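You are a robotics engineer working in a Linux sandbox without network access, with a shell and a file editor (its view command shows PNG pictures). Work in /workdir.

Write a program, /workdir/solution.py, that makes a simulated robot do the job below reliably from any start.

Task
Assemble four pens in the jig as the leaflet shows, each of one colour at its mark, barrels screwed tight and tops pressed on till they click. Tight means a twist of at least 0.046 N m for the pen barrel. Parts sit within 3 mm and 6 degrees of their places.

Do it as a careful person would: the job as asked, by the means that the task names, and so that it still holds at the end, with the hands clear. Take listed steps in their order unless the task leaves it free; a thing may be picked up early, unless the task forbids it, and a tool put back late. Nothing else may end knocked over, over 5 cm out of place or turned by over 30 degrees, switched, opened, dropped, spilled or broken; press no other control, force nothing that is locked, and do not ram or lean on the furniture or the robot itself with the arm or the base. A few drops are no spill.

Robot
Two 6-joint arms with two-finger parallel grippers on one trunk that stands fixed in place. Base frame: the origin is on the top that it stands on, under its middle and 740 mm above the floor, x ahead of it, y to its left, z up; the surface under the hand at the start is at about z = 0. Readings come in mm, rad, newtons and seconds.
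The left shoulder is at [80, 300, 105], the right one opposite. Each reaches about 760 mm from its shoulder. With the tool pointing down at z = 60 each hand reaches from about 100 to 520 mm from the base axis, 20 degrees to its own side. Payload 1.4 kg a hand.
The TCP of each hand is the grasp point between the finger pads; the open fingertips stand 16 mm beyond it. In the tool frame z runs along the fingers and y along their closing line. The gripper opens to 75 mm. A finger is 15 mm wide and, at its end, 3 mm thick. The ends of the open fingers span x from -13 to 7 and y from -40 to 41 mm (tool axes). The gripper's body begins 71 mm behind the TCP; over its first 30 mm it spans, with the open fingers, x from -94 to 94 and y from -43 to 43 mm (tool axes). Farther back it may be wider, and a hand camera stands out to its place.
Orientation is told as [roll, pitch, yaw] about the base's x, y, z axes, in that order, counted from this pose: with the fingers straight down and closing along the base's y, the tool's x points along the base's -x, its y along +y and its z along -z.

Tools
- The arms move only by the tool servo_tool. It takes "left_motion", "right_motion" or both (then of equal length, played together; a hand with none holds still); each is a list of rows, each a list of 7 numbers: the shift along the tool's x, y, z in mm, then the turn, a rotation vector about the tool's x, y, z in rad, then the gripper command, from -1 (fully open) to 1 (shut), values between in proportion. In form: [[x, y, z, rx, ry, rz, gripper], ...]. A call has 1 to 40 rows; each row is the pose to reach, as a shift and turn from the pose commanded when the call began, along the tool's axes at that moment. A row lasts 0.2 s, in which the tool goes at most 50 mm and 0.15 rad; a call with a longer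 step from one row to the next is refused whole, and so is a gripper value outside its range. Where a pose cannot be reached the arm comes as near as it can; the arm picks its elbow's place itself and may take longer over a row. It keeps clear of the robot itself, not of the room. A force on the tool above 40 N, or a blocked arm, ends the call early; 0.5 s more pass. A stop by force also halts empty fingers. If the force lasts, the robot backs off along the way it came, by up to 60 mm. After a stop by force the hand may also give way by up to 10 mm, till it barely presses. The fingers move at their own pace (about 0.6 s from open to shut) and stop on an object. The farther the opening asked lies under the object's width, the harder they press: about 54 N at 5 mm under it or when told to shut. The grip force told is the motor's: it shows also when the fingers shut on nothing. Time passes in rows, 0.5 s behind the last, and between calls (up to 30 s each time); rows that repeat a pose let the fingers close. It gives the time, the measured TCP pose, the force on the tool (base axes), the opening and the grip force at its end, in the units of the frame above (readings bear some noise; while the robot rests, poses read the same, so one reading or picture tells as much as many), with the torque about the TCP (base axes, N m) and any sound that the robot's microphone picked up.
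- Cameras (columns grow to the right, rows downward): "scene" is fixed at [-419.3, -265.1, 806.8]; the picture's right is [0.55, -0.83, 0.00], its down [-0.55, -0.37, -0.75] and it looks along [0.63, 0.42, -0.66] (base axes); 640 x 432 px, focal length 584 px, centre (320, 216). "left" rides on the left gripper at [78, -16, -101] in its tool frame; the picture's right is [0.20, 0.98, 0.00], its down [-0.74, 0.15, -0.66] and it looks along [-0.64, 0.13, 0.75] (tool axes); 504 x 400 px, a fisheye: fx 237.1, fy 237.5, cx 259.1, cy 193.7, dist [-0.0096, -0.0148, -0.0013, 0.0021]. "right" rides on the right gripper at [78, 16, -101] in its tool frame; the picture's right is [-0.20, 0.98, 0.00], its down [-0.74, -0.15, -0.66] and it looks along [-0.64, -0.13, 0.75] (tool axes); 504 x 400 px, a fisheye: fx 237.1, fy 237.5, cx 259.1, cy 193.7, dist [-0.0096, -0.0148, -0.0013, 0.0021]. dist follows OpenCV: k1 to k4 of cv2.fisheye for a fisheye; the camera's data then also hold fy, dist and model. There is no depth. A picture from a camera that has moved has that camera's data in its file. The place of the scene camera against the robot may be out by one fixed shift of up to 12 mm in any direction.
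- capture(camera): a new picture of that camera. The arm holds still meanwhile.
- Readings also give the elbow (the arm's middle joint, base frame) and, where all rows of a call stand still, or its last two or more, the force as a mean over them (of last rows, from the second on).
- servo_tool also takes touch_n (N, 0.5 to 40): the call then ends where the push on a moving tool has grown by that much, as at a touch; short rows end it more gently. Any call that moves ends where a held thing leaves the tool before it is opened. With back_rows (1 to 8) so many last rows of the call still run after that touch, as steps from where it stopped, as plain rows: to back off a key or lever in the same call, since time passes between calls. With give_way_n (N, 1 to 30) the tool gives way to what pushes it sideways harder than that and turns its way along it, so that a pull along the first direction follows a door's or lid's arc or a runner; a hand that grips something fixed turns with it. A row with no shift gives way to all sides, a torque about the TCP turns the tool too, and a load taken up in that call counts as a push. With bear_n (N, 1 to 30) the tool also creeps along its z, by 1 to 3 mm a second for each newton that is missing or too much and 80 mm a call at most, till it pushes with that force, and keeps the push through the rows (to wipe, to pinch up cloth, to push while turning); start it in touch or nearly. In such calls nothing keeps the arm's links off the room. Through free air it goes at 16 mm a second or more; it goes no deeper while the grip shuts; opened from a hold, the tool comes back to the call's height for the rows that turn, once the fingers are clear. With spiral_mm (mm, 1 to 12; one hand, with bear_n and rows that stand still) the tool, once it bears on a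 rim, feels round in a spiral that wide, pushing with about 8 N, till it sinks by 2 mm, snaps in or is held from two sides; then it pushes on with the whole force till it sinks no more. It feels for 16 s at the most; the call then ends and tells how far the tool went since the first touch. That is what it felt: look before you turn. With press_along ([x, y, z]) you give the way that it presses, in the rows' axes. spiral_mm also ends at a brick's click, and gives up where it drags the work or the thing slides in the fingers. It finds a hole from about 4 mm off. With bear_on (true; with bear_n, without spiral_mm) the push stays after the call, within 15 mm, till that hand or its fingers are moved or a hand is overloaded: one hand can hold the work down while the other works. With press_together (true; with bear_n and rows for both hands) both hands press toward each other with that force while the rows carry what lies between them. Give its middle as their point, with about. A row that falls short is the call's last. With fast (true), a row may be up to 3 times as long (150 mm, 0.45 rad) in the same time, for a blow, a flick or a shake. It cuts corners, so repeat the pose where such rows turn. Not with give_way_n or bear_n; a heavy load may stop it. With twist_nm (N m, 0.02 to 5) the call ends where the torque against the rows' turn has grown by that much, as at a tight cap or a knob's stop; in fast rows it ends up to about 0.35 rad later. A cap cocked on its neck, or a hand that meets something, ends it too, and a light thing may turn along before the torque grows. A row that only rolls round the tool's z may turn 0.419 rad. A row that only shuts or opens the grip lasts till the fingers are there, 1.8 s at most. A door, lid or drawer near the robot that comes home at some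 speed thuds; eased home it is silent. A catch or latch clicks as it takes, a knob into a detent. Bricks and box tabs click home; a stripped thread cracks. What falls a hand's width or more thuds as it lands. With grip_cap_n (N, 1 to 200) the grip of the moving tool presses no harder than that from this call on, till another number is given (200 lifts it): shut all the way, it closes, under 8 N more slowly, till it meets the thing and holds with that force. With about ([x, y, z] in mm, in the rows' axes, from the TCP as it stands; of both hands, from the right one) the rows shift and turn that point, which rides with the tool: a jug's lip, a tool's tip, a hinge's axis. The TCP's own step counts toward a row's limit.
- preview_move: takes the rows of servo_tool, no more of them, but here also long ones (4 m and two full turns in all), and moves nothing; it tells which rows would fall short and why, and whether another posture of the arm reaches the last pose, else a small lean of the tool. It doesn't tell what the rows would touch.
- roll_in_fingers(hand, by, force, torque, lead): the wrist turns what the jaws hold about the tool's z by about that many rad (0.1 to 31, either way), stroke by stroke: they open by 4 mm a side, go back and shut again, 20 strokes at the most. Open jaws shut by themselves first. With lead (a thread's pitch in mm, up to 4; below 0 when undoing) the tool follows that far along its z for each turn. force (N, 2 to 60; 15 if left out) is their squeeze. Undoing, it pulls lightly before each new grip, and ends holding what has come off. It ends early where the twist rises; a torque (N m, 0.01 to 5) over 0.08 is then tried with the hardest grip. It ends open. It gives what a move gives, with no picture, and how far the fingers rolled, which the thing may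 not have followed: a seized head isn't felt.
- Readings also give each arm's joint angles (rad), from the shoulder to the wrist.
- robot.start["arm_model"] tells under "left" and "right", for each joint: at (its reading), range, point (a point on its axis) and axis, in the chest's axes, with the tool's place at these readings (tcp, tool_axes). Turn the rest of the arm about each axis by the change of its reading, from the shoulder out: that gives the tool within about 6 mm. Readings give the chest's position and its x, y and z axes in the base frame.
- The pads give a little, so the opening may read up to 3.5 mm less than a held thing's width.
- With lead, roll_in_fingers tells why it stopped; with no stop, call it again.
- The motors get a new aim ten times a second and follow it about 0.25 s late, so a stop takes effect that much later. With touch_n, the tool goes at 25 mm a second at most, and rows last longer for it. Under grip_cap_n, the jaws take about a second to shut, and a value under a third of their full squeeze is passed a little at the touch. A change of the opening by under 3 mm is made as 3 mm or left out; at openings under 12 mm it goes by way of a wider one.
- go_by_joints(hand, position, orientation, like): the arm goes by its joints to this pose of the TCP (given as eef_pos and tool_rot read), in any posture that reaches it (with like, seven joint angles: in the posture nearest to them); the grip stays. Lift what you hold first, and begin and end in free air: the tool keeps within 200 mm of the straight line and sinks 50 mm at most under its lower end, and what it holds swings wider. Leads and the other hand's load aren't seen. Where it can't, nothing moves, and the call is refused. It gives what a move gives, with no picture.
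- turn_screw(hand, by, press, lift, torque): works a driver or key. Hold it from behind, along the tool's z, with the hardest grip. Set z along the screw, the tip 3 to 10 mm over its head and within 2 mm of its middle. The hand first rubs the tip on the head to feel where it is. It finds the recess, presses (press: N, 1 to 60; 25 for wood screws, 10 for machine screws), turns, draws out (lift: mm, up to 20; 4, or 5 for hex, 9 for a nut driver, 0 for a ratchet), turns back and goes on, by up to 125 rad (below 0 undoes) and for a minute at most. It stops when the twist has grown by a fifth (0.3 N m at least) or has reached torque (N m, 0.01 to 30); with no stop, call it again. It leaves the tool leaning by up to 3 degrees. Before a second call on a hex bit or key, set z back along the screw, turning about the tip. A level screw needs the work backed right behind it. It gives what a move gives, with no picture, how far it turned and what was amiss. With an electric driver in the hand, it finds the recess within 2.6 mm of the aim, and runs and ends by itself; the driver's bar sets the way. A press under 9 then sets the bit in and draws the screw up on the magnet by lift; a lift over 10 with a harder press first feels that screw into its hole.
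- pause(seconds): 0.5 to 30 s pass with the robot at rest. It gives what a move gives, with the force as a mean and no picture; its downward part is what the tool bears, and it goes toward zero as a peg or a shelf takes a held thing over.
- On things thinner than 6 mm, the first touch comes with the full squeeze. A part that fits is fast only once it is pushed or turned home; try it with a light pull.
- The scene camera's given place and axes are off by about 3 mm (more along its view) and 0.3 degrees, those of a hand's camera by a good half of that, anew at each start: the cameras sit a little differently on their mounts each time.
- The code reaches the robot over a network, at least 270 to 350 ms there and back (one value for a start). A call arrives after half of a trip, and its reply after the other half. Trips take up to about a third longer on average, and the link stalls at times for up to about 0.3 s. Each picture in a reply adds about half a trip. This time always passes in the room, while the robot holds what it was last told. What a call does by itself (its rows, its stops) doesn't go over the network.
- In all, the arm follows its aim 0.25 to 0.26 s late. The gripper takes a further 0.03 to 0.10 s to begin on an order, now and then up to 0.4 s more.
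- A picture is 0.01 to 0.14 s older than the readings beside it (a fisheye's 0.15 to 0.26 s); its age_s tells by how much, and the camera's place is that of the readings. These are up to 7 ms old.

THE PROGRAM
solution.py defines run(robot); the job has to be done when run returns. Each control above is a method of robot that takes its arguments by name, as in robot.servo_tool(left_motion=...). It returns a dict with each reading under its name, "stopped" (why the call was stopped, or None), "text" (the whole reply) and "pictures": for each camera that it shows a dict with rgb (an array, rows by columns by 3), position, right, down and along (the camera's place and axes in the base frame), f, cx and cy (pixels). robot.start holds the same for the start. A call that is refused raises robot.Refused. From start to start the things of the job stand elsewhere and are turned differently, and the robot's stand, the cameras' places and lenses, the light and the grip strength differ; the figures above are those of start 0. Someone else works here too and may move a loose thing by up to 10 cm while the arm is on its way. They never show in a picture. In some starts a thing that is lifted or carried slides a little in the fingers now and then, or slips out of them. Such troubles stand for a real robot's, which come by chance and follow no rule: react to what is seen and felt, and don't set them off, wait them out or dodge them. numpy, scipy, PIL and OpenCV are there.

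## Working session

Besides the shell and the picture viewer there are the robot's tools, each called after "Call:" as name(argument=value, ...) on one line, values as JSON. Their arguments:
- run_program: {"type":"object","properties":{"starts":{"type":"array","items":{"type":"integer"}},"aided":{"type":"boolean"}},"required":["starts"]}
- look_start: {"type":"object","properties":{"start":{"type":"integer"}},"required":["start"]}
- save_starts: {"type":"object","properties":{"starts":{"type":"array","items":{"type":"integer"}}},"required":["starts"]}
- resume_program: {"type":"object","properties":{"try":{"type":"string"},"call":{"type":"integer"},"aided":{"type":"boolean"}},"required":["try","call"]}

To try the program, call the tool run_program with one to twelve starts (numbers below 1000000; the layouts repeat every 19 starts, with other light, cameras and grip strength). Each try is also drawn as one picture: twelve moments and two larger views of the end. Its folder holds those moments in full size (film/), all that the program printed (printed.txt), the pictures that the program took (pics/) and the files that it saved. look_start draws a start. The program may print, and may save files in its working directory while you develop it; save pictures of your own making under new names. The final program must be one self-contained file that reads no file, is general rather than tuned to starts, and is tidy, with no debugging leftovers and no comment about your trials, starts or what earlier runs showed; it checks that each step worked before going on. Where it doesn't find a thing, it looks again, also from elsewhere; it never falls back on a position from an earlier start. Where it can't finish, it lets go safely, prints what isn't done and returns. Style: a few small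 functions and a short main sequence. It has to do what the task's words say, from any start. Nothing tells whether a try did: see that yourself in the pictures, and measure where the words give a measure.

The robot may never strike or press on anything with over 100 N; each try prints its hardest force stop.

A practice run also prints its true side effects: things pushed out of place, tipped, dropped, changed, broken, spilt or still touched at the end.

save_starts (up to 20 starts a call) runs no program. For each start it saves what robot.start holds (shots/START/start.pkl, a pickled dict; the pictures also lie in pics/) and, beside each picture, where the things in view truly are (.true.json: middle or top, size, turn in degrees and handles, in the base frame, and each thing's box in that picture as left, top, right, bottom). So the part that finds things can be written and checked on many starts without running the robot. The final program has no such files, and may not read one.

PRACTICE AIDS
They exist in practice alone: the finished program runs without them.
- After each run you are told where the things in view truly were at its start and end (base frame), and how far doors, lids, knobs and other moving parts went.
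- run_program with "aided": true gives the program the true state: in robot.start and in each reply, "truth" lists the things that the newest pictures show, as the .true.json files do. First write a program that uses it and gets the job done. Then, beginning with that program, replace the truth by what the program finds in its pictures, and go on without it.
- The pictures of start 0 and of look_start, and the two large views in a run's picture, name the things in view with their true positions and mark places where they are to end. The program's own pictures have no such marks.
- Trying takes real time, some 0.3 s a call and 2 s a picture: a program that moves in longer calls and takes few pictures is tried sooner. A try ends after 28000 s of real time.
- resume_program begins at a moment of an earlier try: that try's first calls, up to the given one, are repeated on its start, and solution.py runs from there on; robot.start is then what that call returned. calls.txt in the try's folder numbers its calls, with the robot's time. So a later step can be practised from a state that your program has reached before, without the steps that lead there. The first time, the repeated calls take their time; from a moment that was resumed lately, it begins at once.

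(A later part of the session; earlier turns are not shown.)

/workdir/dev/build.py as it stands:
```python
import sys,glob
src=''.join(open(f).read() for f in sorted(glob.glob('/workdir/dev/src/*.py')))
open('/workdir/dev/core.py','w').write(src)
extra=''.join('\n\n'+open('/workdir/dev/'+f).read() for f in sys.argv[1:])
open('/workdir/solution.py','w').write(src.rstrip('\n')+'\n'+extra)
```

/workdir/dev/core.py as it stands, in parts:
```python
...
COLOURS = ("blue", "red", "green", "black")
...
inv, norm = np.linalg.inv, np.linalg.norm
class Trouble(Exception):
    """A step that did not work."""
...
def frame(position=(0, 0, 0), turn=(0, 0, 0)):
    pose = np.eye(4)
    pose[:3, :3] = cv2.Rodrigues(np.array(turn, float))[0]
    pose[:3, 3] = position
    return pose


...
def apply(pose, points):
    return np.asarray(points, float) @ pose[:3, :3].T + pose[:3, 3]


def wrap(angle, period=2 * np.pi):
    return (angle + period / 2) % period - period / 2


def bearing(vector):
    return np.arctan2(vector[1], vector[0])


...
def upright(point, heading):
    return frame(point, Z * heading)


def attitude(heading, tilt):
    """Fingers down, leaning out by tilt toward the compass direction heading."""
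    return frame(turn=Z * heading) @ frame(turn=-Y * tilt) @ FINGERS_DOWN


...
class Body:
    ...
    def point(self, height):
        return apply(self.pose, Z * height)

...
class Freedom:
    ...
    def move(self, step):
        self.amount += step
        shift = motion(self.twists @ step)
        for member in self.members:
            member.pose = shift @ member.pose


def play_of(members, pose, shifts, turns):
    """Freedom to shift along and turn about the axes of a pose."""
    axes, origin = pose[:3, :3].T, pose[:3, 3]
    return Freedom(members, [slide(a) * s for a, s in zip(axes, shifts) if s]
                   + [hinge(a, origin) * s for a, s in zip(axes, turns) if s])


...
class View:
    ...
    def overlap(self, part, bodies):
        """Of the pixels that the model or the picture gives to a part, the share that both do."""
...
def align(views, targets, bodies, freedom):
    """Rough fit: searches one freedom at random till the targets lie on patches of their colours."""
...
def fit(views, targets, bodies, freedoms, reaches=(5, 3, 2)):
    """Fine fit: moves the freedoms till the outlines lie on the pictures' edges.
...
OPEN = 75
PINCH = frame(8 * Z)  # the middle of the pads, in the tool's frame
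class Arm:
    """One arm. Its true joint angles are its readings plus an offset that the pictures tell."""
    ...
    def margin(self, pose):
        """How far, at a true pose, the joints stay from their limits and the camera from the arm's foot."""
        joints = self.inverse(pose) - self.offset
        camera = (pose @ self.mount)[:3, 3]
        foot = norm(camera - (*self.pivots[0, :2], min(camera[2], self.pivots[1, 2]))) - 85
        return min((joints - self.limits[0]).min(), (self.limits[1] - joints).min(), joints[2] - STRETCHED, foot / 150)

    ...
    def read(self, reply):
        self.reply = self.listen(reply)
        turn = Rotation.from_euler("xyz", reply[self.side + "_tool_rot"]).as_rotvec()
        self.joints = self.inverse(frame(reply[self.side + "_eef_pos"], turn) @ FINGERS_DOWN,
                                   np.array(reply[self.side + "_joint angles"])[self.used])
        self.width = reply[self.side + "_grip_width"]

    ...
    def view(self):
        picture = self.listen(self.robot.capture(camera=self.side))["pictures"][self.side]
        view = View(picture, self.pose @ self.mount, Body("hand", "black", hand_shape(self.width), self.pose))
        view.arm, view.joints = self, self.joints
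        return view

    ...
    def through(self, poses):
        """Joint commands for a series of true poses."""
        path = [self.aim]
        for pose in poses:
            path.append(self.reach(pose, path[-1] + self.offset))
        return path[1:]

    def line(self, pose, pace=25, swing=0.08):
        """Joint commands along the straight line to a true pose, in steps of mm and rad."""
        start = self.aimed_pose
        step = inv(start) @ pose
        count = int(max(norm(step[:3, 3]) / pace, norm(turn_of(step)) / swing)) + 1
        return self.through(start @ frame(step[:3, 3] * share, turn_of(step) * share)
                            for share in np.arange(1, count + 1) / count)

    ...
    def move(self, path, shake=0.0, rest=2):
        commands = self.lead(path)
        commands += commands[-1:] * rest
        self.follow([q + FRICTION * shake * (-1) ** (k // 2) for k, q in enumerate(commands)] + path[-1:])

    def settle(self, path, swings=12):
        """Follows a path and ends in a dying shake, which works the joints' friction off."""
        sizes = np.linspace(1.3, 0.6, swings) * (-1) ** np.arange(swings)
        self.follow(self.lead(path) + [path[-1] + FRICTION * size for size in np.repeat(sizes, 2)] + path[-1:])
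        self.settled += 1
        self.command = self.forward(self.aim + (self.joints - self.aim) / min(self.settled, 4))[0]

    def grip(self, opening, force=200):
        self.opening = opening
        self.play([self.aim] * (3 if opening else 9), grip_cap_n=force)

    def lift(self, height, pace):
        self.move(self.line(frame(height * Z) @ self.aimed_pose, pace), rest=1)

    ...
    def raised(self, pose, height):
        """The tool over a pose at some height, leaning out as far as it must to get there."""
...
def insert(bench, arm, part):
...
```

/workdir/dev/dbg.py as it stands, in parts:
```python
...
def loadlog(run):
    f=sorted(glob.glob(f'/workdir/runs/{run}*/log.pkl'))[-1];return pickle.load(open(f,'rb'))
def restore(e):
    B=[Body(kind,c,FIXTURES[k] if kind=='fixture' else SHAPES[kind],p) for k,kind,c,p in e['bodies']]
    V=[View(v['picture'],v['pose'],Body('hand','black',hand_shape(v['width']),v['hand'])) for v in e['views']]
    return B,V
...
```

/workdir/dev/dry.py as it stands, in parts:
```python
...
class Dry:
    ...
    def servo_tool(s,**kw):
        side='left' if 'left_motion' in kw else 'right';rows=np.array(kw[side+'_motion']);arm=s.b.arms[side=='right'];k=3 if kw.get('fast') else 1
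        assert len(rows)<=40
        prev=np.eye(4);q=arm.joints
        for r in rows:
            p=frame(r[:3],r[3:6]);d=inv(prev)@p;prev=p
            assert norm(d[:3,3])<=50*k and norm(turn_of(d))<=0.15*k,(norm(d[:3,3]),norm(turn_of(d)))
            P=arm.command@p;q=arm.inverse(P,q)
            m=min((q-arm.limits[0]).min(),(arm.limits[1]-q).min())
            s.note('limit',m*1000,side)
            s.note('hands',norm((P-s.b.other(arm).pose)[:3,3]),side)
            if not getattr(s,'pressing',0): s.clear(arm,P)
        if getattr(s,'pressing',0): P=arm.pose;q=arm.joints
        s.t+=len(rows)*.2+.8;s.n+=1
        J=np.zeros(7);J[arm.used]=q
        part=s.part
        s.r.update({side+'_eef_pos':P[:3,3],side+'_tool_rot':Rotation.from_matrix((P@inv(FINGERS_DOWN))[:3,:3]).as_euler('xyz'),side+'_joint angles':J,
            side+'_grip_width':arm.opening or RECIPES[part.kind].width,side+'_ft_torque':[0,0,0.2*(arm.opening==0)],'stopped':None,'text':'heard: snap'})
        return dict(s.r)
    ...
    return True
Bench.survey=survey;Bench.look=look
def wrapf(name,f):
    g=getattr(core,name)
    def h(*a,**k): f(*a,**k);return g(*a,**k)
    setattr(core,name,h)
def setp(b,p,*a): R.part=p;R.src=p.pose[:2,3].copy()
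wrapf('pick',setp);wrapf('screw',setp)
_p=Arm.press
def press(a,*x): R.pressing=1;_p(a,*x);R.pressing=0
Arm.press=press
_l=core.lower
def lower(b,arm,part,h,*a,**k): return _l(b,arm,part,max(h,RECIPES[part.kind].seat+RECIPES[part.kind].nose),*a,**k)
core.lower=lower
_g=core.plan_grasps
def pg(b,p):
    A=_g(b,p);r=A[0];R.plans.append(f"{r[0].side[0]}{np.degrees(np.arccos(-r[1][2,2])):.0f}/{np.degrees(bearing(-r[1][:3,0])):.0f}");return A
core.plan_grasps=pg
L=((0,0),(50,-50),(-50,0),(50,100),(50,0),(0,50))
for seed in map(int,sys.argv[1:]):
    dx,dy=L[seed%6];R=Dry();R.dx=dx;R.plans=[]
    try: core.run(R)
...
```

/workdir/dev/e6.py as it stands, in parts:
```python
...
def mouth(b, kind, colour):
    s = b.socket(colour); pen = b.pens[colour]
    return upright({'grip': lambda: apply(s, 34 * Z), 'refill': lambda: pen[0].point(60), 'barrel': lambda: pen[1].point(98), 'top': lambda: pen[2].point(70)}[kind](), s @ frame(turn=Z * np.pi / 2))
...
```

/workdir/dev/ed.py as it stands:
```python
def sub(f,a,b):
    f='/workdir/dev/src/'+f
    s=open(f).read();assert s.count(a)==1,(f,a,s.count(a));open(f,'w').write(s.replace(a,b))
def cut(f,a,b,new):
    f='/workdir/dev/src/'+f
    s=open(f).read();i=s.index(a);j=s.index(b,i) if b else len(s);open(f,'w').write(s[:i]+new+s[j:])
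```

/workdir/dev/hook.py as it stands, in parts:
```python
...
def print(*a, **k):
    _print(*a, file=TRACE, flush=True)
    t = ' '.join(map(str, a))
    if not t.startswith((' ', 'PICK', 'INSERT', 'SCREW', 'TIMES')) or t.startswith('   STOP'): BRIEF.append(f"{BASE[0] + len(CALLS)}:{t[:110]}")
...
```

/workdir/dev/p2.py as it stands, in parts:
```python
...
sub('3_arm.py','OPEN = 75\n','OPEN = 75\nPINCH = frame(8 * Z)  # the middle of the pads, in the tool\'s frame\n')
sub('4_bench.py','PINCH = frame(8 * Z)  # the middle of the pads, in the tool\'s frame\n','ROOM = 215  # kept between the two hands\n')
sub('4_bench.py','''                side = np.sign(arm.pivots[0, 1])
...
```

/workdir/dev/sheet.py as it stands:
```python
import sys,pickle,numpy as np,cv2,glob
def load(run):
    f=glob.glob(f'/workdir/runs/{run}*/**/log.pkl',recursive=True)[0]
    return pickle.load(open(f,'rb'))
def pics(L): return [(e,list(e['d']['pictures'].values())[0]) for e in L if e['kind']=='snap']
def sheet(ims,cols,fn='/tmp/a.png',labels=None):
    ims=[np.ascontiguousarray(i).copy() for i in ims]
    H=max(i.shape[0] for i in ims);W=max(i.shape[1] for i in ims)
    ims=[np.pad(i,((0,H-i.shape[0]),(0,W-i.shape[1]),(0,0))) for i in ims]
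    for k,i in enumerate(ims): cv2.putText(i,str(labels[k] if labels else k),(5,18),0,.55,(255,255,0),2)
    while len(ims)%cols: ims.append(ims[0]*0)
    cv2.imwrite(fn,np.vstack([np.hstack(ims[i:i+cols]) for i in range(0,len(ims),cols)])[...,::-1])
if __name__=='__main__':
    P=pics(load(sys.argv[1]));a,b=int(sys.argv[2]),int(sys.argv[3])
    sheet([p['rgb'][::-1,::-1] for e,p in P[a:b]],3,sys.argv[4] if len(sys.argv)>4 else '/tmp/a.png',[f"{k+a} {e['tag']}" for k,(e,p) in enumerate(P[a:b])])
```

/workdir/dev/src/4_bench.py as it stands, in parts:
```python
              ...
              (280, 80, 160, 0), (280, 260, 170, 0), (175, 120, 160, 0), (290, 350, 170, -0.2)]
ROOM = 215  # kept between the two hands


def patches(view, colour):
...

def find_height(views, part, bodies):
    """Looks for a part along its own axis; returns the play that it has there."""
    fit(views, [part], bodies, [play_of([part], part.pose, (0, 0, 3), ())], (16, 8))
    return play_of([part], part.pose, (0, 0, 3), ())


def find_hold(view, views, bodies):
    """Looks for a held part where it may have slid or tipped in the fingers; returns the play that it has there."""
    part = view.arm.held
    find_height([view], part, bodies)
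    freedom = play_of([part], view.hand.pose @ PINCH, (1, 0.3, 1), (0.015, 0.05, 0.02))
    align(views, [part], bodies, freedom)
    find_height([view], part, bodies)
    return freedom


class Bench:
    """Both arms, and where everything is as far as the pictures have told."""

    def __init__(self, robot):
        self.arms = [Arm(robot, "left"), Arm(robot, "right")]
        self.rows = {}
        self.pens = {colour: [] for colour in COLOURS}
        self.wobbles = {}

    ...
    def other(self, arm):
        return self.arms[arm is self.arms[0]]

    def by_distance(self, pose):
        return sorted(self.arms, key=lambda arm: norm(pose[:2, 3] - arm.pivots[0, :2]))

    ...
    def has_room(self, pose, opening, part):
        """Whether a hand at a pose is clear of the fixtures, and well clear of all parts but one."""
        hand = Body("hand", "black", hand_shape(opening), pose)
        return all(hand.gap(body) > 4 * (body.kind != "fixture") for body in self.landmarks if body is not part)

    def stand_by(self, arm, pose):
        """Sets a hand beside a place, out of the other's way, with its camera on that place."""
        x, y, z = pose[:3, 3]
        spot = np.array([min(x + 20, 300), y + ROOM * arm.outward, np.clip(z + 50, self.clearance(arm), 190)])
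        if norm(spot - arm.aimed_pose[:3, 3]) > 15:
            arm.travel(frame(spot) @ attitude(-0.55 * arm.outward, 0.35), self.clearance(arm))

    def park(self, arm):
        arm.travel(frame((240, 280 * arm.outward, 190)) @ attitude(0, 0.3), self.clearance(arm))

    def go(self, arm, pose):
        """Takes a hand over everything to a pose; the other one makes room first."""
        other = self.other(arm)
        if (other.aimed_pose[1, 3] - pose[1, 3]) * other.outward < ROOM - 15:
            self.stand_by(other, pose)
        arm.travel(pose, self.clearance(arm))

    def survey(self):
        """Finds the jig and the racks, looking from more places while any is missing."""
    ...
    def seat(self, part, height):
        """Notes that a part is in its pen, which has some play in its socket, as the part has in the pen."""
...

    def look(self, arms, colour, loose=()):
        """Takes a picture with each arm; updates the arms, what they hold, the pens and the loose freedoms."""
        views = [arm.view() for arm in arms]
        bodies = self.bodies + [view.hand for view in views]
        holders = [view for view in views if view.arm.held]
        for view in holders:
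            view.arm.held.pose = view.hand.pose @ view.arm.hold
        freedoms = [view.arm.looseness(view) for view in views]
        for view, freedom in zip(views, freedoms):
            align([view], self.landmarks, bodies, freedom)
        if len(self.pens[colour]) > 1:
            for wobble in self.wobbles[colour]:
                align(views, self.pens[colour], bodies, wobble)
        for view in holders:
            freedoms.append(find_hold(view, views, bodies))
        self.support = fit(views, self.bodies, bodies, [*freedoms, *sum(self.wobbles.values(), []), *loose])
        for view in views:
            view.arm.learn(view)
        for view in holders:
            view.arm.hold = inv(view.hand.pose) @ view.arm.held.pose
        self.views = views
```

View /tmp/a.png

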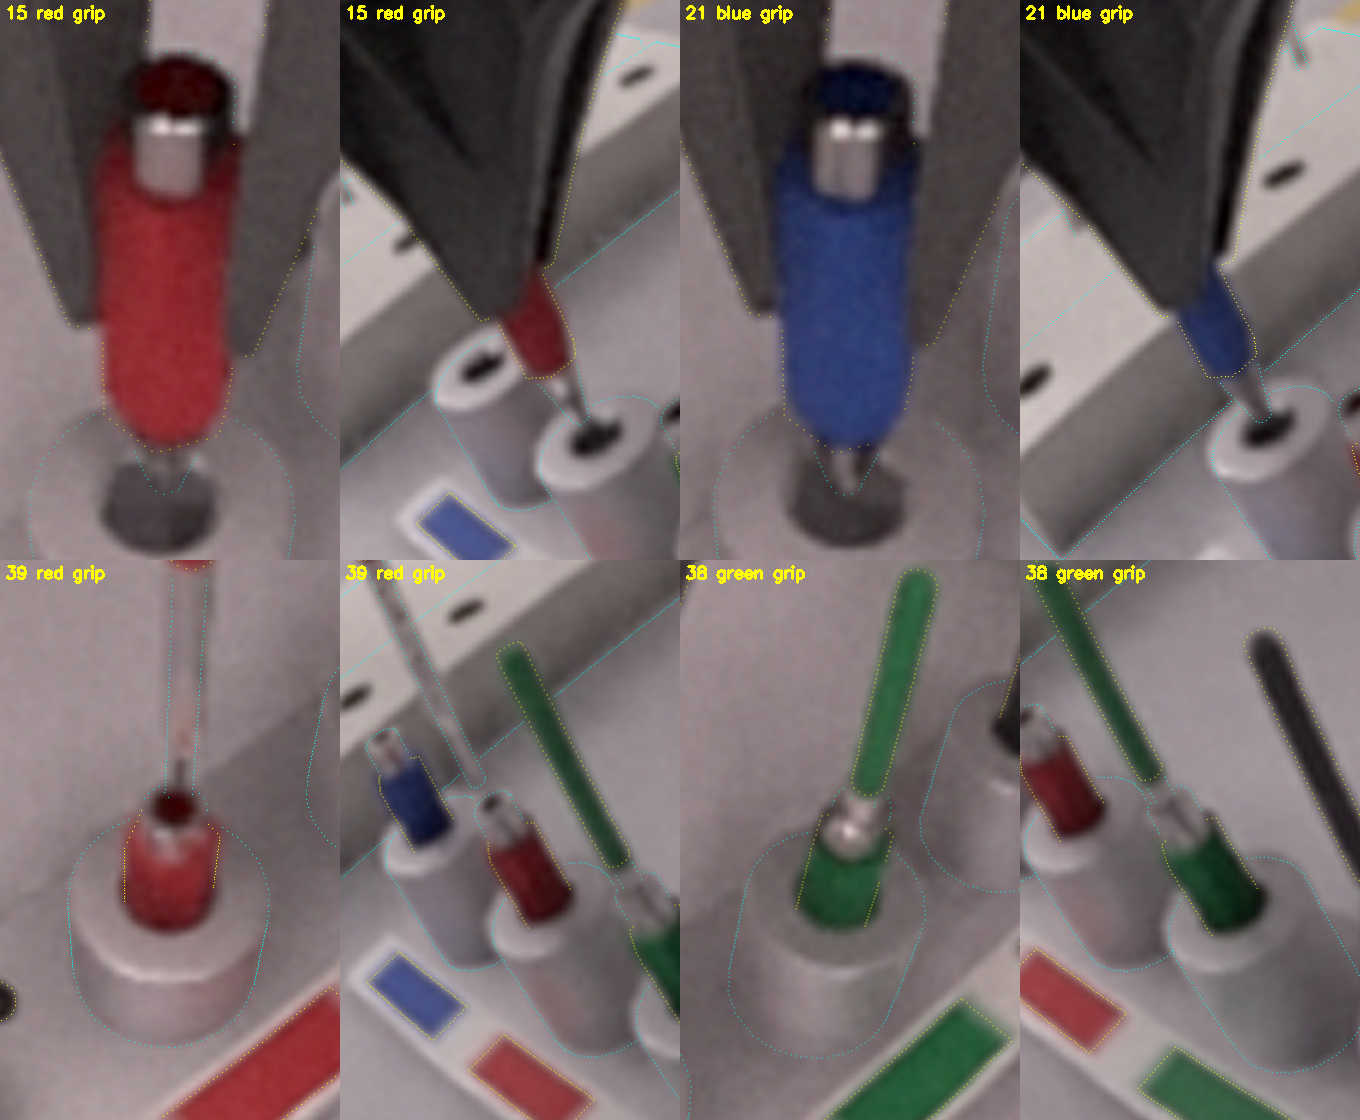

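```bash
cd /workdir/dev && cat > /tmp/h.py <<'E'
import sys;sys.path.insert(0,'/workdir/dev')
from dbg import *
import collections
R=collections.defaultdict(list)
rng=np.random.default_rng(0)
for run in sys.argv[1:]:
    L=loadlog(run)['log']
    for e in L[1:]:
        if len(e['views'])!=2 or not e['tag'].startswith('insert') or rng.random()>.4: continue
        B,V=restore(e);c=e['tag'].split()[1]
        for n in (COLOURS.index(c)-1,COLOURS.index(c)+1):
            if not 0<=n<4 or not e['pens'][COLOURS[n]]: continue
            p=[b for b in B if str(b)==f"{COLOURS[n]} {e['pens'][COLOURS[n]][-1]}"][0];P=p.pose
            near=[b for b in B if norm((b.pose-P)[:2,3])<130]+[v.hand for v in V]
            sc={}
            for r in range(-4,16,2):
                p.pose=P@frame(Z*r);sc[r]=np.mean([v.overlap(p,near) for v in V])
            p.pose=P
            R[p.kind,p.colour=='black'].append((max(sc,key=sc.get),round(sc[0],2)))
for k,v in sorted(R.items()): print(k,sorted(collections.Counter(a for a,b in v).items()),np.percentile([b for a,b in v],[0,10,50,100]))
E
time python3 /tmp/h.py 015_start2 015_start4 015_start6 015_start10
```

```text
('barrel', False) [(0, 32)] [0.75 0.79 0.9  0.93]
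('barrel', True) [(0, 4)] [0.86 0.86 0.87 0.88]
('grip', False) [(0, 1), (2, 30), (4, 1)] [0.58 0.61 0.7  0.78]
('grip', True) [(2, 4)] [0.72 0.72 0.76 0.81]
('refill', False) [(-2, 8), (0, 21)] [0.59 0.66 0.73 0.8 ]
('refill', True) [(-2, 3), (0, 6)] [0.61 0.62 0.67 0.71]
('top', False) [(0, 8)] [0.81 0.82 0.84 0.88]
real	0m53.452s
user	0m54.450s
sys	0m0.388s
```

```bash
cd /workdir/dev && cat > src/5_job.py <<'E'
# ---------------------------------------------------------------- the job

# Heights on the part: pinch, nose (the end that goes in first). heading: of the hand at the rack, turned inward.
# Heights over the table: summit (of the pen so far), mouth (what the nose goes into), seat (the part's foot when in).
# symmetry: the turn after which the part fits again. entry: how deep the nose has to be to count as in the mouth.
Recipe = namedtuple("Recipe", "pinch nose width squeeze heading symmetry summit mouth seat entry")
RECIPES = {
    "grip": Recipe(42, 0, 12.5, 25, 0.6, np.pi / 3, 34, 34, 4, 10),
    "refill": Recipe(86, 0, 4.7, 20, 0.5, 0.01, 64, 64, 18, 10),
    "barrel": Recipe(59, 0, 12.8, 25, 0.7, 0.01, 116, 64, 59, 4),
    "top": Recipe(40, 22, 12.0, 50, 1.22, 2 * np.pi, 126, 126, 96.5, 7),
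}
HOVER = 14  # of a part's foot over its pen, on arrival
AJAR = 36  # the fingers' opening round a part
SCREWED_SEAT = 56
TIGHT = 0.07  # N m more than a free turn takes; the task asks for 0.046


def turned(pose, hold, heading, symmetry):
    """A part's pose, turned by whole symmetries till the hand that holds it points nearest to heading."""
    now = bearing(-(pose @ inv(hold))[:3, 0])
    return pose @ frame(turn=Z * symmetry * np.round(wrap(heading - now) / symmetry))


def on_axis(bench, colour, height):
    """An upright pose on a pen's axis, turned as the parts are to be. Only a refill's free end is a guide."""
    socket = bench.socket(colour)
    guide = [socket, *(part.pose for part in bench.pens[colour] if part.kind != "refill" or height > 90)][-1]
    return upright(apply(guide, Z * (height - guide[2, 3])), bearing(socket[:, 1]))


def carrying(bench, arm, part, height, hold=None):
    """The tool's pose that puts the held part's nose on its pen's axis at some height."""
    recipe, place = RECIPES[part.kind], on_axis(bench, part.colour, height)
    hold = arm.hold if hold is None else hold
    return turned(place, hold, arm.heading(place), recipe.symmetry) @ frame(-Z * recipe.nose) @ inv(hold)


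def plan_grasps(bench, part):
    """Arms, each with a pose on the part from which it reaches the pen too; the nearest and least leaning first."""
    recipe, start = RECIPES[part.kind], upright(part.point(0), bearing(part.pose[:, 0]))
    arms = [arm for arm in bench.arms if start[1, 3] * arm.outward > -CROSSING]
    plans = []
    for arm, swing in itertools.product(arms, (0,) if part.kind == "top" else (0, 1, -1, 2, -2)):
        heading = -arm.outward * recipe.heading + swing * max(recipe.symmetry, 0.5)
        for tilt in np.arange(0.1, 0.85, 0.04):
            hold = PINCH @ inv(attitude(heading * (part.kind == "top"), tilt)) @ frame(-Z * recipe.pinch)
            grasp = turned(start, hold, heading, recipe.symmetry) @ inv(hold)
            end = carrying(bench, arm, part, recipe.summit + recipe.nose + HOVER, hold)
            if min(map(arm.margin, (grasp, frame(35 * Z) @ grasp, end))) > 0.09 and bench.has_room(grasp, AJAR, part):
                far = max(norm(pose[:2, 3] - arm.pivots[0, :2]) for pose in (grasp, end))
                plans.append((tilt + 0.2 * abs(swing) + far / 500, arm, frame(-apply(start, Z * recipe.pinch)) @ grasp))
                break
    if not plans:
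        raise Trouble("it is out of reach")
    return [plan[1:] for plan in sorted(plans, key=lambda plan: plan[0])]


def approach(bench, arm, part, grasp, pinch):
    """Brings the open fingers round a part. grasp is the tool's pose about the point to pinch."""
    def goal():
        return frame(part.point(pinch)) @ grasp

    loose = [play_of([part], part.pose, (0.5, 0.5, 0), (0.01, 0.01, 0))] * (part not in bench.pens[part.colour])
    arm.opening = AJAR
    bench.go(arm, arm.raised(goal(), goal()[2, 3] + 35))
    for _ in range(7):
        bench.look([arm], part.colour, loose)
        if bench.support[part] < 5:
            raise Trouble("it is not where it was seen")
        if (abs(apply(inv(arm.pose), goal()[:3, 3])) < (1.8, 1.4, 2.0)).all():
            return
        arm.settle(arm.line(goal(), 12))
    raise Trouble("the hand does not come to rest at it")


def check_hold(arm, part):
    if abs(arm.width - RECIPES[part.kind].width) > 2:
        arm.held = None
        raise Trouble("it is not in the fingers")


def take(arm, part, force):
    arm.hold = inv(arm.pose) @ part.pose
    arm.hold[1, 3] -= apply(arm.hold, Z * RECIPES[part.kind].pinch)[1]
    arm.grip(0, force)
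    check_hold(arm, part)


def let_go(arm):
    arm.grip(AJAR)
    arm.held = None
    arm.lift(30, 8)


def pick(bench, part, attempt):
    """Draws a part out of its rack, or out of a pen where it sits badly; returns the arm that holds it."""
    recipe, plans = RECIPES[part.kind], plan_grasps(bench, part)
    arm, grasp = plans[attempt % len(plans)]
    approach(bench, arm, part, grasp, recipe.pinch)
    take(arm, part, recipe.squeeze)
    arm.held = part
    arm.lift(recipe.summit + HOVER - part.point(0)[2] if bench.at_pen(part) else 36, 6)
    check_hold(arm, part)
    return arm


def nose(arm, part):
    return apply(arm.pose @ arm.hold, Z * RECIPES[part.kind].nose)


def line_up(bench, arm, part, mouth):
    """Hovers the held part's nose just over what it goes into, at that height."""
    def miss():
        return norm((nose(arm, part) - on_axis(bench, part.colour, mouth)[:3, 3])[:2])

    for tries in range(6):
        for _ in range(3):
            arm.settle(arm.line(carrying(bench, arm, part, mouth + 6), 8))
            if miss() < 1.1:
                break
        check_hold(arm, part)
        bench.look([arm, bench.other(arm)], part.colour)
        if miss() < 1.4 + 0.3 * tries:
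            return
    raise Trouble("the hand does not come to rest over its pen")


def lower(bench, arm, part, height, pace, **manner):
    """Lowers the nose along the pen's axis; returns by how much it stays too high."""
    arm.move(arm.line(carrying(bench, arm, part, height), pace), **manner)
    check_hold(arm, part)
    return nose(arm, part)[2] - height


def wobble(bench, arm, part, height):
    """Lets the part's far end circle about its nose, which slips off the rim that it bears on."""
    pivot, pose = on_axis(bench, part.colour, height)[:3, 3], carrying(bench, arm, part, height)
    steps = np.arange(33)
    leans = 0.08 * np.interp(steps, (-1, 2, 24, 32), (0, 1, 1, 0)) * np.exp(1j * steps * np.pi / 5)
    arm.move(arm.through(frame(pivot, (lean.real, lean.imag, 0)) @ frame(-pivot) @ pose for lean in leans), rest=1)
    return lower(bench, arm, part, height, 1, rest=1)


def enter(bench, arm, part, mouth, depth):
    """Eases the nose into what lies at a height, and tells whether it went in."""
    line_up(bench, arm, part, mouth)
    return (lower(bench, arm, part, mouth - depth, 1.5) < depth - 5
            or wobble(bench, arm, part, mouth - depth) < max(depth - 5, 3))


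def lead_in(bench, arm, part):
    """Brings a barrel down over the refill, or a top's clip down beside the barrel."""
    recipe = RECIPES[part.kind]
    if part.kind == "barrel":
        if not enter(bench, arm, part, recipe.summit, 10):
            raise Trouble("it does not go over the refill")
        lower(bench, arm, part, recipe.mouth + 14, 4)
    if part.kind == "top":
        aside = frame(2 * -part.pose[:3, 1] * (1, 1, 0))
        arm.settle(arm.line(aside @ carrying(bench, arm, part, recipe.mouth + recipe.nose + 6)))
        arm.move(arm.line(aside @ carrying(bench, arm, part, recipe.mouth + 8), 3))


def slide_home(bench, arm, part):
    """Slides a part down to its seat, jiggling it; a grip is twisted till its hexagon takes."""
    recipe = RECIPES[part.kind]
    bottom = recipe.seat + recipe.nose
    if recipe.mouth > bottom + 24:
        lower(bench, arm, part, bottom + 14, 4)
    left = lower(bench, arm, part, bottom - 4, 1.5, shake=0.6, rest=6) - 4
    for angle in (0, 0.1, -0.1, 0.25, -0.25, 0.5, -0.5) if part.kind == "grip" else ():
        if left < 3:
            break
        pose = carrying(bench, arm, part, bottom - 4) @ arm.hold @ frame(turn=Z * angle) @ inv(arm.hold)
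        arm.move(arm.line(pose, swing=0.03), shake=1, rest=10)
        left = nose(arm, part)[2] - bottom
    return click(arm) if part.kind == "top" else left < 4.5


def click(arm):
    """Presses a top harder and harder till it is heard to snap in."""
    posture = arm.joints
    for force in (14, 22, 28, 34, 38):
        arm.press(posture, force)
        if "snap" in arm.heard:
            break
    arm.press(posture, 0)
    return "snap" in arm.heard


def check_seat(bench, arm, part):
    """Looks at a part that was let go in its pen. One that stands too high is noted as loose there."""
    recipe = RECIPES[part.kind]
    bench.seat(part, recipe.seat)
    bench.look([arm, bench.other(arm)], part.colour)
    match, rise = max((bench.match(part, frame(rise * Z) @ part.pose), rise) for rise in range(0, 24, 2))
    if part.kind != "top" and (match < 0.3 or rise > 0.7 * recipe.entry):
        bench.unseat(part, rise)
        raise Trouble("it does not sit right")


def insert(bench, arm, part):
    recipe = RECIPES[part.kind]
    arm.heard = ""
    bench.go(arm, carrying(bench, arm, part, recipe.summit + recipe.nose + HOVER))
    check_hold(arm, part)
    bench.stand_by(bench.other(arm), on_axis(bench, part.colour, recipe.summit))
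    bench.look([arm, bench.other(arm)], part.colour)
    lead_in(bench, arm, part)
    for _ in range(3):
        if enter(bench, arm, part, recipe.mouth, recipe.entry) and slide_home(bench, arm, part):
            let_go(arm)
            return check_seat(bench, arm, part)
        lower(bench, arm, part, recipe.mouth + 7, 3)
    raise Trouble("it does not go in")


def back_off(bench, part):
    """After trouble, draws a held part straight out of its pen."""
    recipe = RECIPES[part.kind]
    for arm in bench.arms:
        if arm.held is part:
            part.pose = arm.pose @ arm.hold
            if bench.at_pen(part):
                arm.lift(recipe.summit + HOVER - part.point(0)[2], 5)


def put_back(bench, arm, place):
    """Stands the held part in its rack again."""
    bench.go(arm, frame(40 * Z) @ place @ inv(arm.hold))
    for _ in range(2):
        bench.look([arm], arm.held.colour)
        arm.settle(arm.line(frame(36 * Z) @ place @ inv(arm.hold)))
    arm.move(arm.line(place @ inv(arm.hold), 1.5), shake=1, rest=8)
    arm.held.pose = place
    let_go(arm)


def add(bench, part):
    """Puts a part into its pen, trying again where a step fails."""
    place = part.pose
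    for attempt in range(4):
        try:
            return insert(bench, bench.holder(part) or pick(bench, part, attempt), part)
        except Trouble as trouble:
            print(f"{part}: {trouble}")
            back_off(bench, part)
    if bench.holder(part):
        put_back(bench, bench.holder(part), place)
    raise Trouble("it is not in")


def screw(bench, barrel):
    """Turns a barrel down in strokes, till the fingers slip on it at more than the twist that is asked."""
    socket = bench.socket(barrel.colour)

    def grasp(roll, height):
        return frame(apply(socket, Z * height)) @ attitude(arm.heading(socket) + roll, tilt) @ inv(PINCH)

    for tilt, arm in itertools.product(np.arange(0, 0.4, 0.04), bench.by_distance(socket)):
        if arm.margin(grasp(0, 109)) > 0.07:
            break
    bench.park(bench.other(arm))
    approach(bench, arm, barrel, attitude(arm.heading(socket), tilt) @ inv(PINCH), 50)
    twists, tight = [], False
    while not tight and len(twists) < 20:
        arm.roll(grasp(1.45, 109), 0.26, 32)
        twists.append(arm.roll(grasp(-1.45, 106), 0.2, 0, 28 if len(twists) < 7 else 38))
        tight = len(twists) >= 9 and min(twists[-2:]) - np.median(twists[:5]) > TIGHT
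    arm.roll(grasp(0, 109), 0.26, AJAR)
    bench.seat(barrel, SCREWED_SEAT)
    if not tight:
        raise Trouble("it does not get tight")


def straighten(bench, top):
    """Sets a finished pen upright within the play of its socket."""
    place = apply(bench.socket(top.colour), Z * top.point(40)[2])
    for _ in range(4):
        if norm((top.point(40) - place)[:2]) < 1.5:
            return
        arm, grasp = plan_grasps(bench, top)[0]
        approach(bench, arm, top, grasp, 40)
        take(arm, top, 15)
        for _ in range(4):
            arm.settle(arm.line(frame(place) @ grasp @ frame(apply(inv(grasp), 0 * Z) - apply(arm.hold, 40 * Z))))
            if norm((apply(arm.pose @ arm.hold, 40 * Z) - place)[:2]) < 0.7:
                break
        let_go(arm)
        bench.stand_by(bench.other(arm), top.pose)
        bench.look([arm, bench.other(arm)], top.colour)
    if norm((top.point(40) - place)[:2]) > 3:
        raise Trouble("its pen leans")


def cap(bench, top):
    add(bench, top)
    straighten(bench, top)


def assemble(bench, robot, undone):
    """The leaflet's steps, each for all four pens. A pen with a failed step is left out from there on."""
    for step, kind in (add, "grip"), (add, "refill"), (add, "barrel"), (screw, "barrel"), (cap, "top"):
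        rack = bench.rows[kind][0].pose
        for colour in sorted(COLOURS, key=lambda colour: -norm((bench.socket(colour) - rack)[:2, 3])):
            if colour not in undone and not any(arm.held for arm in bench.arms):
                try:
                    step(bench, bench.part(kind, colour))
                except (Trouble, robot.Refused) as trouble:
                    undone[colour] = f"{kind}: {trouble}"


def run(robot):
    bench, undone = Bench(robot), {}
    bench.survey()
    assemble(bench, robot, undone)
    for arm in bench.arms:
        arm.opening = OPEN
        bench.park(arm)
    print(undone)
E
cat > /tmp/e3.py <<'E'
import sys;sys.path.insert(0,'/workdir/dev')
from ed import *
sub('4_bench.py','''ROOM = 215  # kept between the two hands
''','''ROOM = 215  # kept between the two hands
CROSSING = 210  # how far a hand may go over to the other one's side
''')
sub('4_bench.py','''    def by_distance(''','''    def holder(self, part):
        return next((arm for arm in self.arms if arm.held is part), None)

    def at_pen(self, part):
        return norm((part.pose - self.socket(part.colour))[:2, 3]) < 15

    def by_distance(''')
sub('4_bench.py','''    def look(self''','''    def unseat(self, part, rise):
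        self.pens[part.colour].remove(part)
        del self.wobbles[part.colour][-1]
        part.pose = frame(rise * Z) @ part.pose

    def match(self, part, pose):
        """How well the latest views show a part at a pose: 0 to 1."""
        near = [body for body in self.bodies if body is not part and norm((body.pose - pose)[:2, 3]) < 130]
        guess = Body(part.kind, part.colour, part.solids, pose)
        return np.mean([view.overlap(guess, near + [other.hand for other in self.views]) for view in self.views])

    def look(self''')
cut('4_bench.py','def find_height(','class Bench','''def find_hold(view, views, bodies):
    """Looks for a held part where it may have slid or tipped in the fingers; returns the play that it has there."""
    part = view.arm.held
    fit([view], [part], bodies, [play_of([part], part.pose, (0, 0, 3), ())], (16, 8))
    freedom = play_of([part], view.hand.pose @ PINCH, (1, 0.3, 1), (0.015, 0.05, 0.02))
    align(views, [part], bodies, freedom)
    fit([view], [part], bodies, [play_of([part], part.pose, (0, 0, 3), ())], (16, 8))
    return freedom


''')
sub('4_bench.py','self.wobbles = {}','self.wobbles = {colour: [] for colour in COLOURS}')
E
python3 /tmp/e3.py && python3 build.py && python3 - <<'E'
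s=open('/workdir/dev/dry.py').read()
s=s.replace("side+'_ft_torque':[0,0,0.2*(arm.opening==0)],","")
s=s.replace("Bench.survey=survey;Bench.look=look","""Bench.survey=survey;Bench.look=look
Bench.match=lambda b,part,pose:1-norm((pose-part.pose)[:3,3])/100
_r=Arm.roll
def roll(a,pose,swing,opening,force=200): _r(a,pose,swing,opening,force);return 0.2*(force==38)
Arm.roll=roll
_s=core.straighten
def st(b,top):
    if top.colour in ('blue','black'):
        for p in b.pens[top.colour]: p.pose=frame((2,0,0))@p.pose
    return _s(b,top)
core.straighten=st
_lg=core.let_go
def lg(arm):
    if not arm.held:
        d=(arm.pose@arm.hold-R.part.pose)[:3,3];assert abs(d[2])<.1
        for p in R.b.pens[R.part.colour]: p.pose=frame(d)@p.pose
    _lg(arm)
core.let_go=lg""")
s=s.replace("L=((0,0),(50,-50),(-50,0),(50,100),(50,0),(0,50))","L=((0,0),(50,-50),(-50,0),(50,100),(50,0),(0,50),(-50,50),(-50,-50),(0,100),(0,-100),(50,-100),(0,-50))").replace("L[seed%6]","L[seed%12]")
open('/workdir/dev/dry.py','w').write(s)
E
(python3 dry.py 0 1 2 6 8 10 > /tmp/d1 2>&1 & python3 dry.py 3 4 5 7 9 14 > /tmp/d2 2>&1; wait; cat /tmp/d1 /tmp/d2 | cut -c1-900)
```

```text
{}
(0, 0) time 1427 calls 420 pics 152 l6/-60 l6/-27 l6/-11 l6/-64 l15/-0 l10/-29 l6/-29 l6/-29 r24/40 r17/40 r13/40 r13/40 r22/70 l10/-70 r15/70 r13/70 r10/70 r10/70
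    {'limit': (51.2, 'right', 'blue top'), 'hands': (208.9, 'right', 'blue top'), 'reachx': (576.2, 'left', 'None'), 'gap fixtureFalse': (-5.3, ('right', '[ 312.4 -232.3   54.7]', '[ 291. -230.    0.]', False), 'black top'), 'gap grip': (8.6, ('left', '[218.  204.1  56.4]', '[266. 205.   3.]', False), 'green grip'), 'gap refill': (6.5, ('left', '[311.9 206.3  44.8]', '[316. 265.   3.]', False), 'red grip'), 'gap fixtureTrue': (-6.8, ('left', '[238.4 -62.3  42.7]', '[212.2  20.    0. ]', True), 'black grip'), 'gap barrel': (9.0, ('left', '[239.5 100.4 117.5]', '[241.  48.  59.]', False), 'blue barrel'), 'gap top': (14.3, ('right', '[ 362.2 -232.6   53.7]', '[ 316. -230.   15.]', False), 'red top')}
{}
(50, -50) time 1419 calls 421 pics 152 l15/-15 l6/-58 l6/-27 l6/-35 l24/-29 l17/-29 l13/-29 l8/-29 r19/40 r15/40 r13/40 r13/40 r19/70 l13/-70 r15/70 r13/70 r10/70 r10/70
    {'limit': (46.8, 'right', 'red barrel'), 'hands': (209.9, 'left', 'black refill'), 'reachx': (585.4, 'right', 'green barrel'), 'gap fixtureFalse': (-5.3, ('right', '[ 412.  -282.5   52.9]', '[ 341. -280.    0.]', False), 'blue top'), 'gap grip': (12.1, ('left', '[362.7 157.2  43.7]', '[316. 155.   3.]', False), 'green grip'), 'gap refill': (9.4, ('left', '[313.4 157.9  52.4]', '[316. 215.   3.]', False), 'red grip'), 'gap fixtureTrue': (-6.5, ('left', '[288.5  -0.6  43.4]', '[262.2 -30.    0. ]', True), 'red grip'), 'gap barrel': (9.2, ('left', '[290.8  51.  116.5]', '[291.  -2.  59.]', False), 'blue barrel'), 'gap top': (12.2, ('right', '[ 412.  -282.5   52.9]', '[ 366. -280.   15.]', False), 'blue top')}
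blue top: it is out of reach
blue top: it is out of reach
blue top: it is out of reach
blue top: it is out of reach
{'blue': 'top: it is not in'}
(-50, 0) time 1353 calls 394 pics 140 l6/11 l6/-57 l6/-20 l6/-43 l13/-29 l8/-29 l6/-29 l6/-0 l17/-40 r15/40 r13/40 r10/40 r15/70 r10/70 r8/70 r8/70
    {'limit': (49.2, 'left', 'red refill'), 'hands': (208.8, 'left', 'blue barrel'), 'reachx': (526.2, 'left', 'None'), 'gap fixtureFalse': (-5.4, ('right', '[ 262.7 -232.3   55.5]', '[ 241. -230.    0.]', False), 'black top'), 'gap grip': (11.8, ('left', '[213.1 207.1  49.8]', '[266. 205.   3.]', False), 'green grip'), 'gap refill': (3.7, ('left', '[162.7 206.6  46.6]', '[216. 265.   3.]', False), 'black grip'), 'gap fixtureTrue': (-6.4, ('left', '[188.7 -61.9  43.2]', '[162.2  20.    0. ]', True), 'black grip'), 'gap barrel': (9.4, ('left', '[188.6 100.9 117.6]', '[191.  48.  59.]', False), 'blue barrel'), 'gap top': (14.7, ('right', '[191.1  -8.1 181.6]', '[191.   -8.   96.5]', False), 'black top')}
{}
(-50, 50) time 1489 calls 427 pics 152 l6/41 l6/-57 l6/-53 l6/20 l8/-29 l6/29 l6/-29 l6/-29 l17/-40 l13/-40 r15/40 r13/40 l22/-70 l13/-70 r17/70 l19/-70 r10/70 r10/70
    {'limit': (16.5, 'right', 'green top'), 'hands': (207.7, 'left', 'blue barrel'), 'reachx': (526.2, 'left', 'None'), 'gap fixtureFalse': (-5.9, ('right', '[ 312.6 -182.8   54.4]', '[ 241. -180.    0.]', False), 'black top'), 'gap grip': (7.5, ('left', '[217.3 254.5  56.9]', '[266. 255.   3.]', False), 'black grip'), 'gap refill': (7.5, ('left', '[162.6 255.5  47. ]', '[216. 315.   3.]', False), 'blue grip'), 'gap fixtureTrue': (-5.5, ('left', '[188.9 -11.8  44.5]', '[162.2  70.    0. ]', True), 'black grip'), 'gap barrel': (8.7, ('left', '[189.4 149.9 117.3]', '[191.  98.  59.]', False), 'blue barrel'), 'gap top':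 (13.3, ('left', '[ 210.7 -179.4   58.6]', '[ 166. -180.   15.]', False), 'blue top')}
{}
(0, 100) time 1470 calls 427 pics 152 l6/26 l6/-54 l6/-38 l6/-31 l8/-29 l6/-29 l6/-29 l6/-29 l13/-40 l10/-40 l15/-40 r17/40 l26/-70 l15/-70 l10/-70 r19/70 r15/70 l10/-70
    {'limit': (47.9, 'left', 'red refill'), 'hands': (208.4, 'left', 'red top'), 'reachx': (566.5, 'left', 'blue grip'), 'gap fixtureFalse': (-5.9, ('right', '[ 262.8 -134.    54.4]', '[ 291. -130.    0.]', False), 'black top'), 'gap grip': (10.9, ('left', '[213.2 303.8  49. ]', '[266. 305.   3.]', False), 'black grip'), 'gap refill': (8.5, ('left', '[214.3 304.2  51. ]', '[216. 365.   3.]', False), 'black grip'), 'gap fixtureTrue': (-4.9, ('left', '[238.8  37.8  45. ]', '[212.2 120.    0. ]', True), 'black grip'), 'gap barrel': (8.4, ('left', '[241.3 199.5 117. ]', '[241. 148.  59.]', False), 'blue barrel'), 'gap top': (12.9, ('right', '[ 312.3 -134.2   53.6]', '[ 266. -130.   15.]', False), 'green top')}
{}
(50, -100) time 1450 calls 423 pics 152 r15/26 r10/51 l6/-62 l6/-10 r31/29 l24/-29 l15/-29 l10/-29 r17/40 r13/40 r13/40 r10/40 r15/70 l15/-70 r13/70 r10/70 r10/70 r10/70
    {'limit': (49.9, 'right', 'black barrel'), 'hands': (209.9, 'right', 'black refill'), 'reachx': (575.0, 'left', 'blue grip'), 'gap fixtureFalse': (-5.6, ('right', '[ 362.4 -331.2   54. ]', '[ 341. -330.    0.]', False), 'green top'), 'gap barrel': (9.3, ('right', '[290.8 -49.  116.5]', '[291.   4.  56.]', False), 'red barrel'), 'gap top': (13.6, ('right', '[ 412.3 -331.7   53.1]', '[ 366. -330.   15.]', False), 'blue top'), 'gap fixtureTrue': (-6.3, ('left', '[288.5   5.4  43.5]', '[262.2 -80.    0. ]', True), 'blue grip'), 'gap grip': (14.0, ('left', '[363.1 107.5  43.3]', '[416. 105.   3.]', False), 'red grip'), 'gap refill': (5.4, ('right',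 '[261.8 106.2  49.8]', '[266. 165.   3.]', False), 'green grip')}
{}
(50, 100) time 1453 calls 425 pics 152 l6/-50 l6/-16 l6/-53 l6/-36 l10/-29 l8/-29 l6/-29 l6/-29 l15/-40 l10/-40 r26/40 l15/-40 l22/-70 l13/-70 l15/-70 r24/70 r17/70 l13/-70
    {'limit': (47.9, 'left', 'red refill'), 'hands': (206.8, 'left', 'blue top'), 'reachx': (567.4, 'left', 'blue grip'), 'gap fixtureFalse': (-5.8, ('right', '[ 412.6 -133.4   52.3]', '[ 341. -130.    0.]', False), 'black top'), 'gap grip': (9.1, ('left', '[269.4 305.   56.2]', '[316. 305.   3.]', False), 'black grip'), 'gap refill': (6.0, ('left', '[311.7 305.2  45.1]', '[316. 365.   3.]', False), 'green grip'), 'gap fixtureTrue': (-5.7, ('left', '[288.6  37.4  44.2]', '[262.2 120.    0. ]', True), 'black grip'), 'gap barrel': (9.2, ('left', '[289.9 144.8 116.6]', '[291.  92.  59.]', False), 'red barrel'), 'gap top': (13.9, ('left', '[ 311.5 -130.5   58.6]', '[ 266. -130.   15.]', False), 'blue top')}
{}
(50, 0) time 1417 calls 420 pics 152 l6/-8 l6/-31 l6/-6 l6/-27 l17/-29 l13/-29 l8/-29 l6/-29 r26/40 r19/40 r15/40 r13/40 r26/70 l10/-70 r17/70 r15/70 r13/70 r13/70
    {'limit': (46.7, 'right', 'black barrel'), 'hands': (208.2, 'right', 'blue top'), 'reachx': (568.2, 'left', 'green grip'), 'gap fixtureFalse': (-6.0, ('right', '[ 412.5 -232.2   53.1]', '[ 341. -230.    0.]', False), 'black top'), 'gap grip': (14.1, ('left', '[288.4  -6.6  43.3]', '[291. -64.   4.]', True), 'green grip'), 'gap refill': (8.3, ('left', '[261.9 206.5  45.5]', '[266. 265.   3.]', False), 'black grip'), 'gap fixtureTrue': (-6.6, ('left', '[288.4  -6.6  43.3]', '[262.2  20.    0. ]', True), 'green grip'), 'gap barrel': (7.9, ('right', '[295.1  -2.  117.6]', '[291.  48.  56.]', False), 'green barrel'), 'gap top': (11.1, ('right', '[ 311.6 -233.8   53.9]',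 '[ 266. -230.   15.]', False), 'blue top')}
{}
(0, 50) time 1451 calls 423 pics 152 l6/-57 l6/-60 l6/-57 l6/-21 l10/-29 l8/-29 l6/-29 l6/-29 l17/-40 l13/-40 r17/40 r13/40 l26/-70 l10/-70 r19/70 r15/70 r13/70 r13/70
    {'limit': (46.8, 'right', 'black barrel'), 'hands': (207.8, 'left', 'blue barrel'), 'reachx': (568.1, 'left', 'blue grip'), 'gap fixtureFalse': (-5.4, ('right', '[ 362.4 -183.1   53.5]', '[ 291. -180.    0.]', False), 'green top'), 'gap grip': (12.5, ('left', '[218.9 254.8  57.3]', '[266. 255.   3.]', False), 'black grip'), 'gap refill': (7.1, ('left', '[361.9 255.8  44.2]', '[366. 315.   3.]', False), 'blue grip'), 'gap fixtureTrue': (-6.0, ('left', '[238.6 -12.2  43.9]', '[212.2  70.    0. ]', True), 'black grip'), 'gap barrel': (9.2, ('left', '[239.4  94.5 117.5]', '[241.  42.  59.]', False), 'red barrel'), 'gap top': (12.8, ('left', '[ 260.6 -179.6   58. ]', '[ 216. -180.   15.]', False), 'blue top')}
{}
(-50, -50) time 1453 calls 423 pics 152 l6/-42 l6/-12 l6/-32 l6/-11 l17/-0 l13/-29 l8/-29 l6/-29 r15/97 r13/40 r10/40 r13/69 r15/70 l10/-70 r24/70 r10/70 r10/70 r10/70
    {'limit': (43.0, 'right', 'black refill'), 'hands': (210.0, 'right', 'None'), 'reachx': (526.2, 'left', 'None'), 'gap fixtureFalse': (-4.8, ('right', '[ 212.8 -281.9   56.2]', '[ 241. -280.    0.]', False), 'green top'), 'gap grip': (14.2, ('left', '[188.7 -55.9  43.3]', '[ 191. -114.    4.]', True), 'green grip'), 'gap refill': (6.5, ('left', '[212.5 157.4  45.7]', '[216. 215.   3.]', False), 'green grip'), 'gap fixtureTrue': (-6.3, ('left', '[188.7 -55.9  43.3]', '[162.2 -30.    0. ]', True), 'green grip'), 'gap barrel': (9.8, ('right', '[ 192.3 -111.3  119.4]', '[191. -58.  56.]', False), 'black barrel'), 'gap top': (14.8, ('right', '[190.5  -3.6 181.6]', '[191.   -2.   96.5]', False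), 'green top')}
{}
(0, -100) time 1448 calls 422 pics 152 r10/52 l8/-58 l6/-34 l6/-5 r26/29 l19/-29 l13/-29 l8/-29 r15/40 r13/40 r10/40 r13/69 r13/70 l13/-70 r10/70 r10/70 r10/70 r10/70
    {'limit': (46.7, 'right', 'black barrel'), 'hands': (209.4, 'left', 'green grip'), 'reachx': (569.4, 'left', 'red grip'), 'gap fixtureFalse': (-5.6, ('right', '[ 362.4 -331.2   54. ]', '[ 291. -330.    0.]', False), 'black top'), 'gap barrel': (9.2, ('left', '[240.5   4.8 107.6]', '[241. -52.  59.]', False), 'blue barrel'), 'gap top': (14.6, ('left', '[241.1   4.5 181.2]', '[241.    4.   96.5]', False), 'red top'), 'gap fixtureTrue': (-6.7, ('left', '[238.5 -50.2  42.9]', '[212.2 -80.    0. ]', True), 'red grip'), 'gap grip': (8.6, ('right', '[217.9 101.5  55.3]', '[266. 105.   3.]', False), 'black grip'), 'gap refill': (5.5, ('right', '[212.1 106.2  50.3]', '[216. 165.   3.]', False), 'black grip')}
green top: it is out of reach
green top: it is out of reach
green top: it is out of reach
green top: it is out of reach
{'green': 'top: it is not in'}
(-50, 0) time 1383 calls 401 pics 144 l6/-32 l6/-26 l6/-15 l6/43 l13/-0 l8/29 l6/-29 l6/-29 r19/40 r15/40 r13/40 r10/40 r19/70 l10/-70 r15/70 r8/70 r8/70
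    {'limit': (51.4, 'left', 'green grip'), 'hands': (210.0, 'right', 'None'), 'reachx': (526.2, 'left', 'None'), 'gap fixtureFalse': (-5.4, ('right', '[ 262.7 -232.3   55.5]', '[ 241. -230.    0.]', False), 'black top'), 'gap grip': (7.4, ('left', '[218.  204.   56.5]', '[266. 205.   3.]', False), 'black grip'), 'gap refill': (5.3, ('left', '[311.9 206.4  44.8]', '[316. 265.   3.]', False), 'red grip'), 'gap fixtureTrue': (-6.4, ('left', '[188.7 -61.9  43.2]', '[162.2  20.    0. ]', True), 'black grip'), 'gap barrel': (9.4, ('left', '[188.6 100.9 117.6]', '[191.  48.  59.]', False), 'blue barrel'), 'gap top': (13.6, ('right', '[ 311.9 -233.2   54.2]', '[ 266. -230.   15.]', False), 'blue top')}
```

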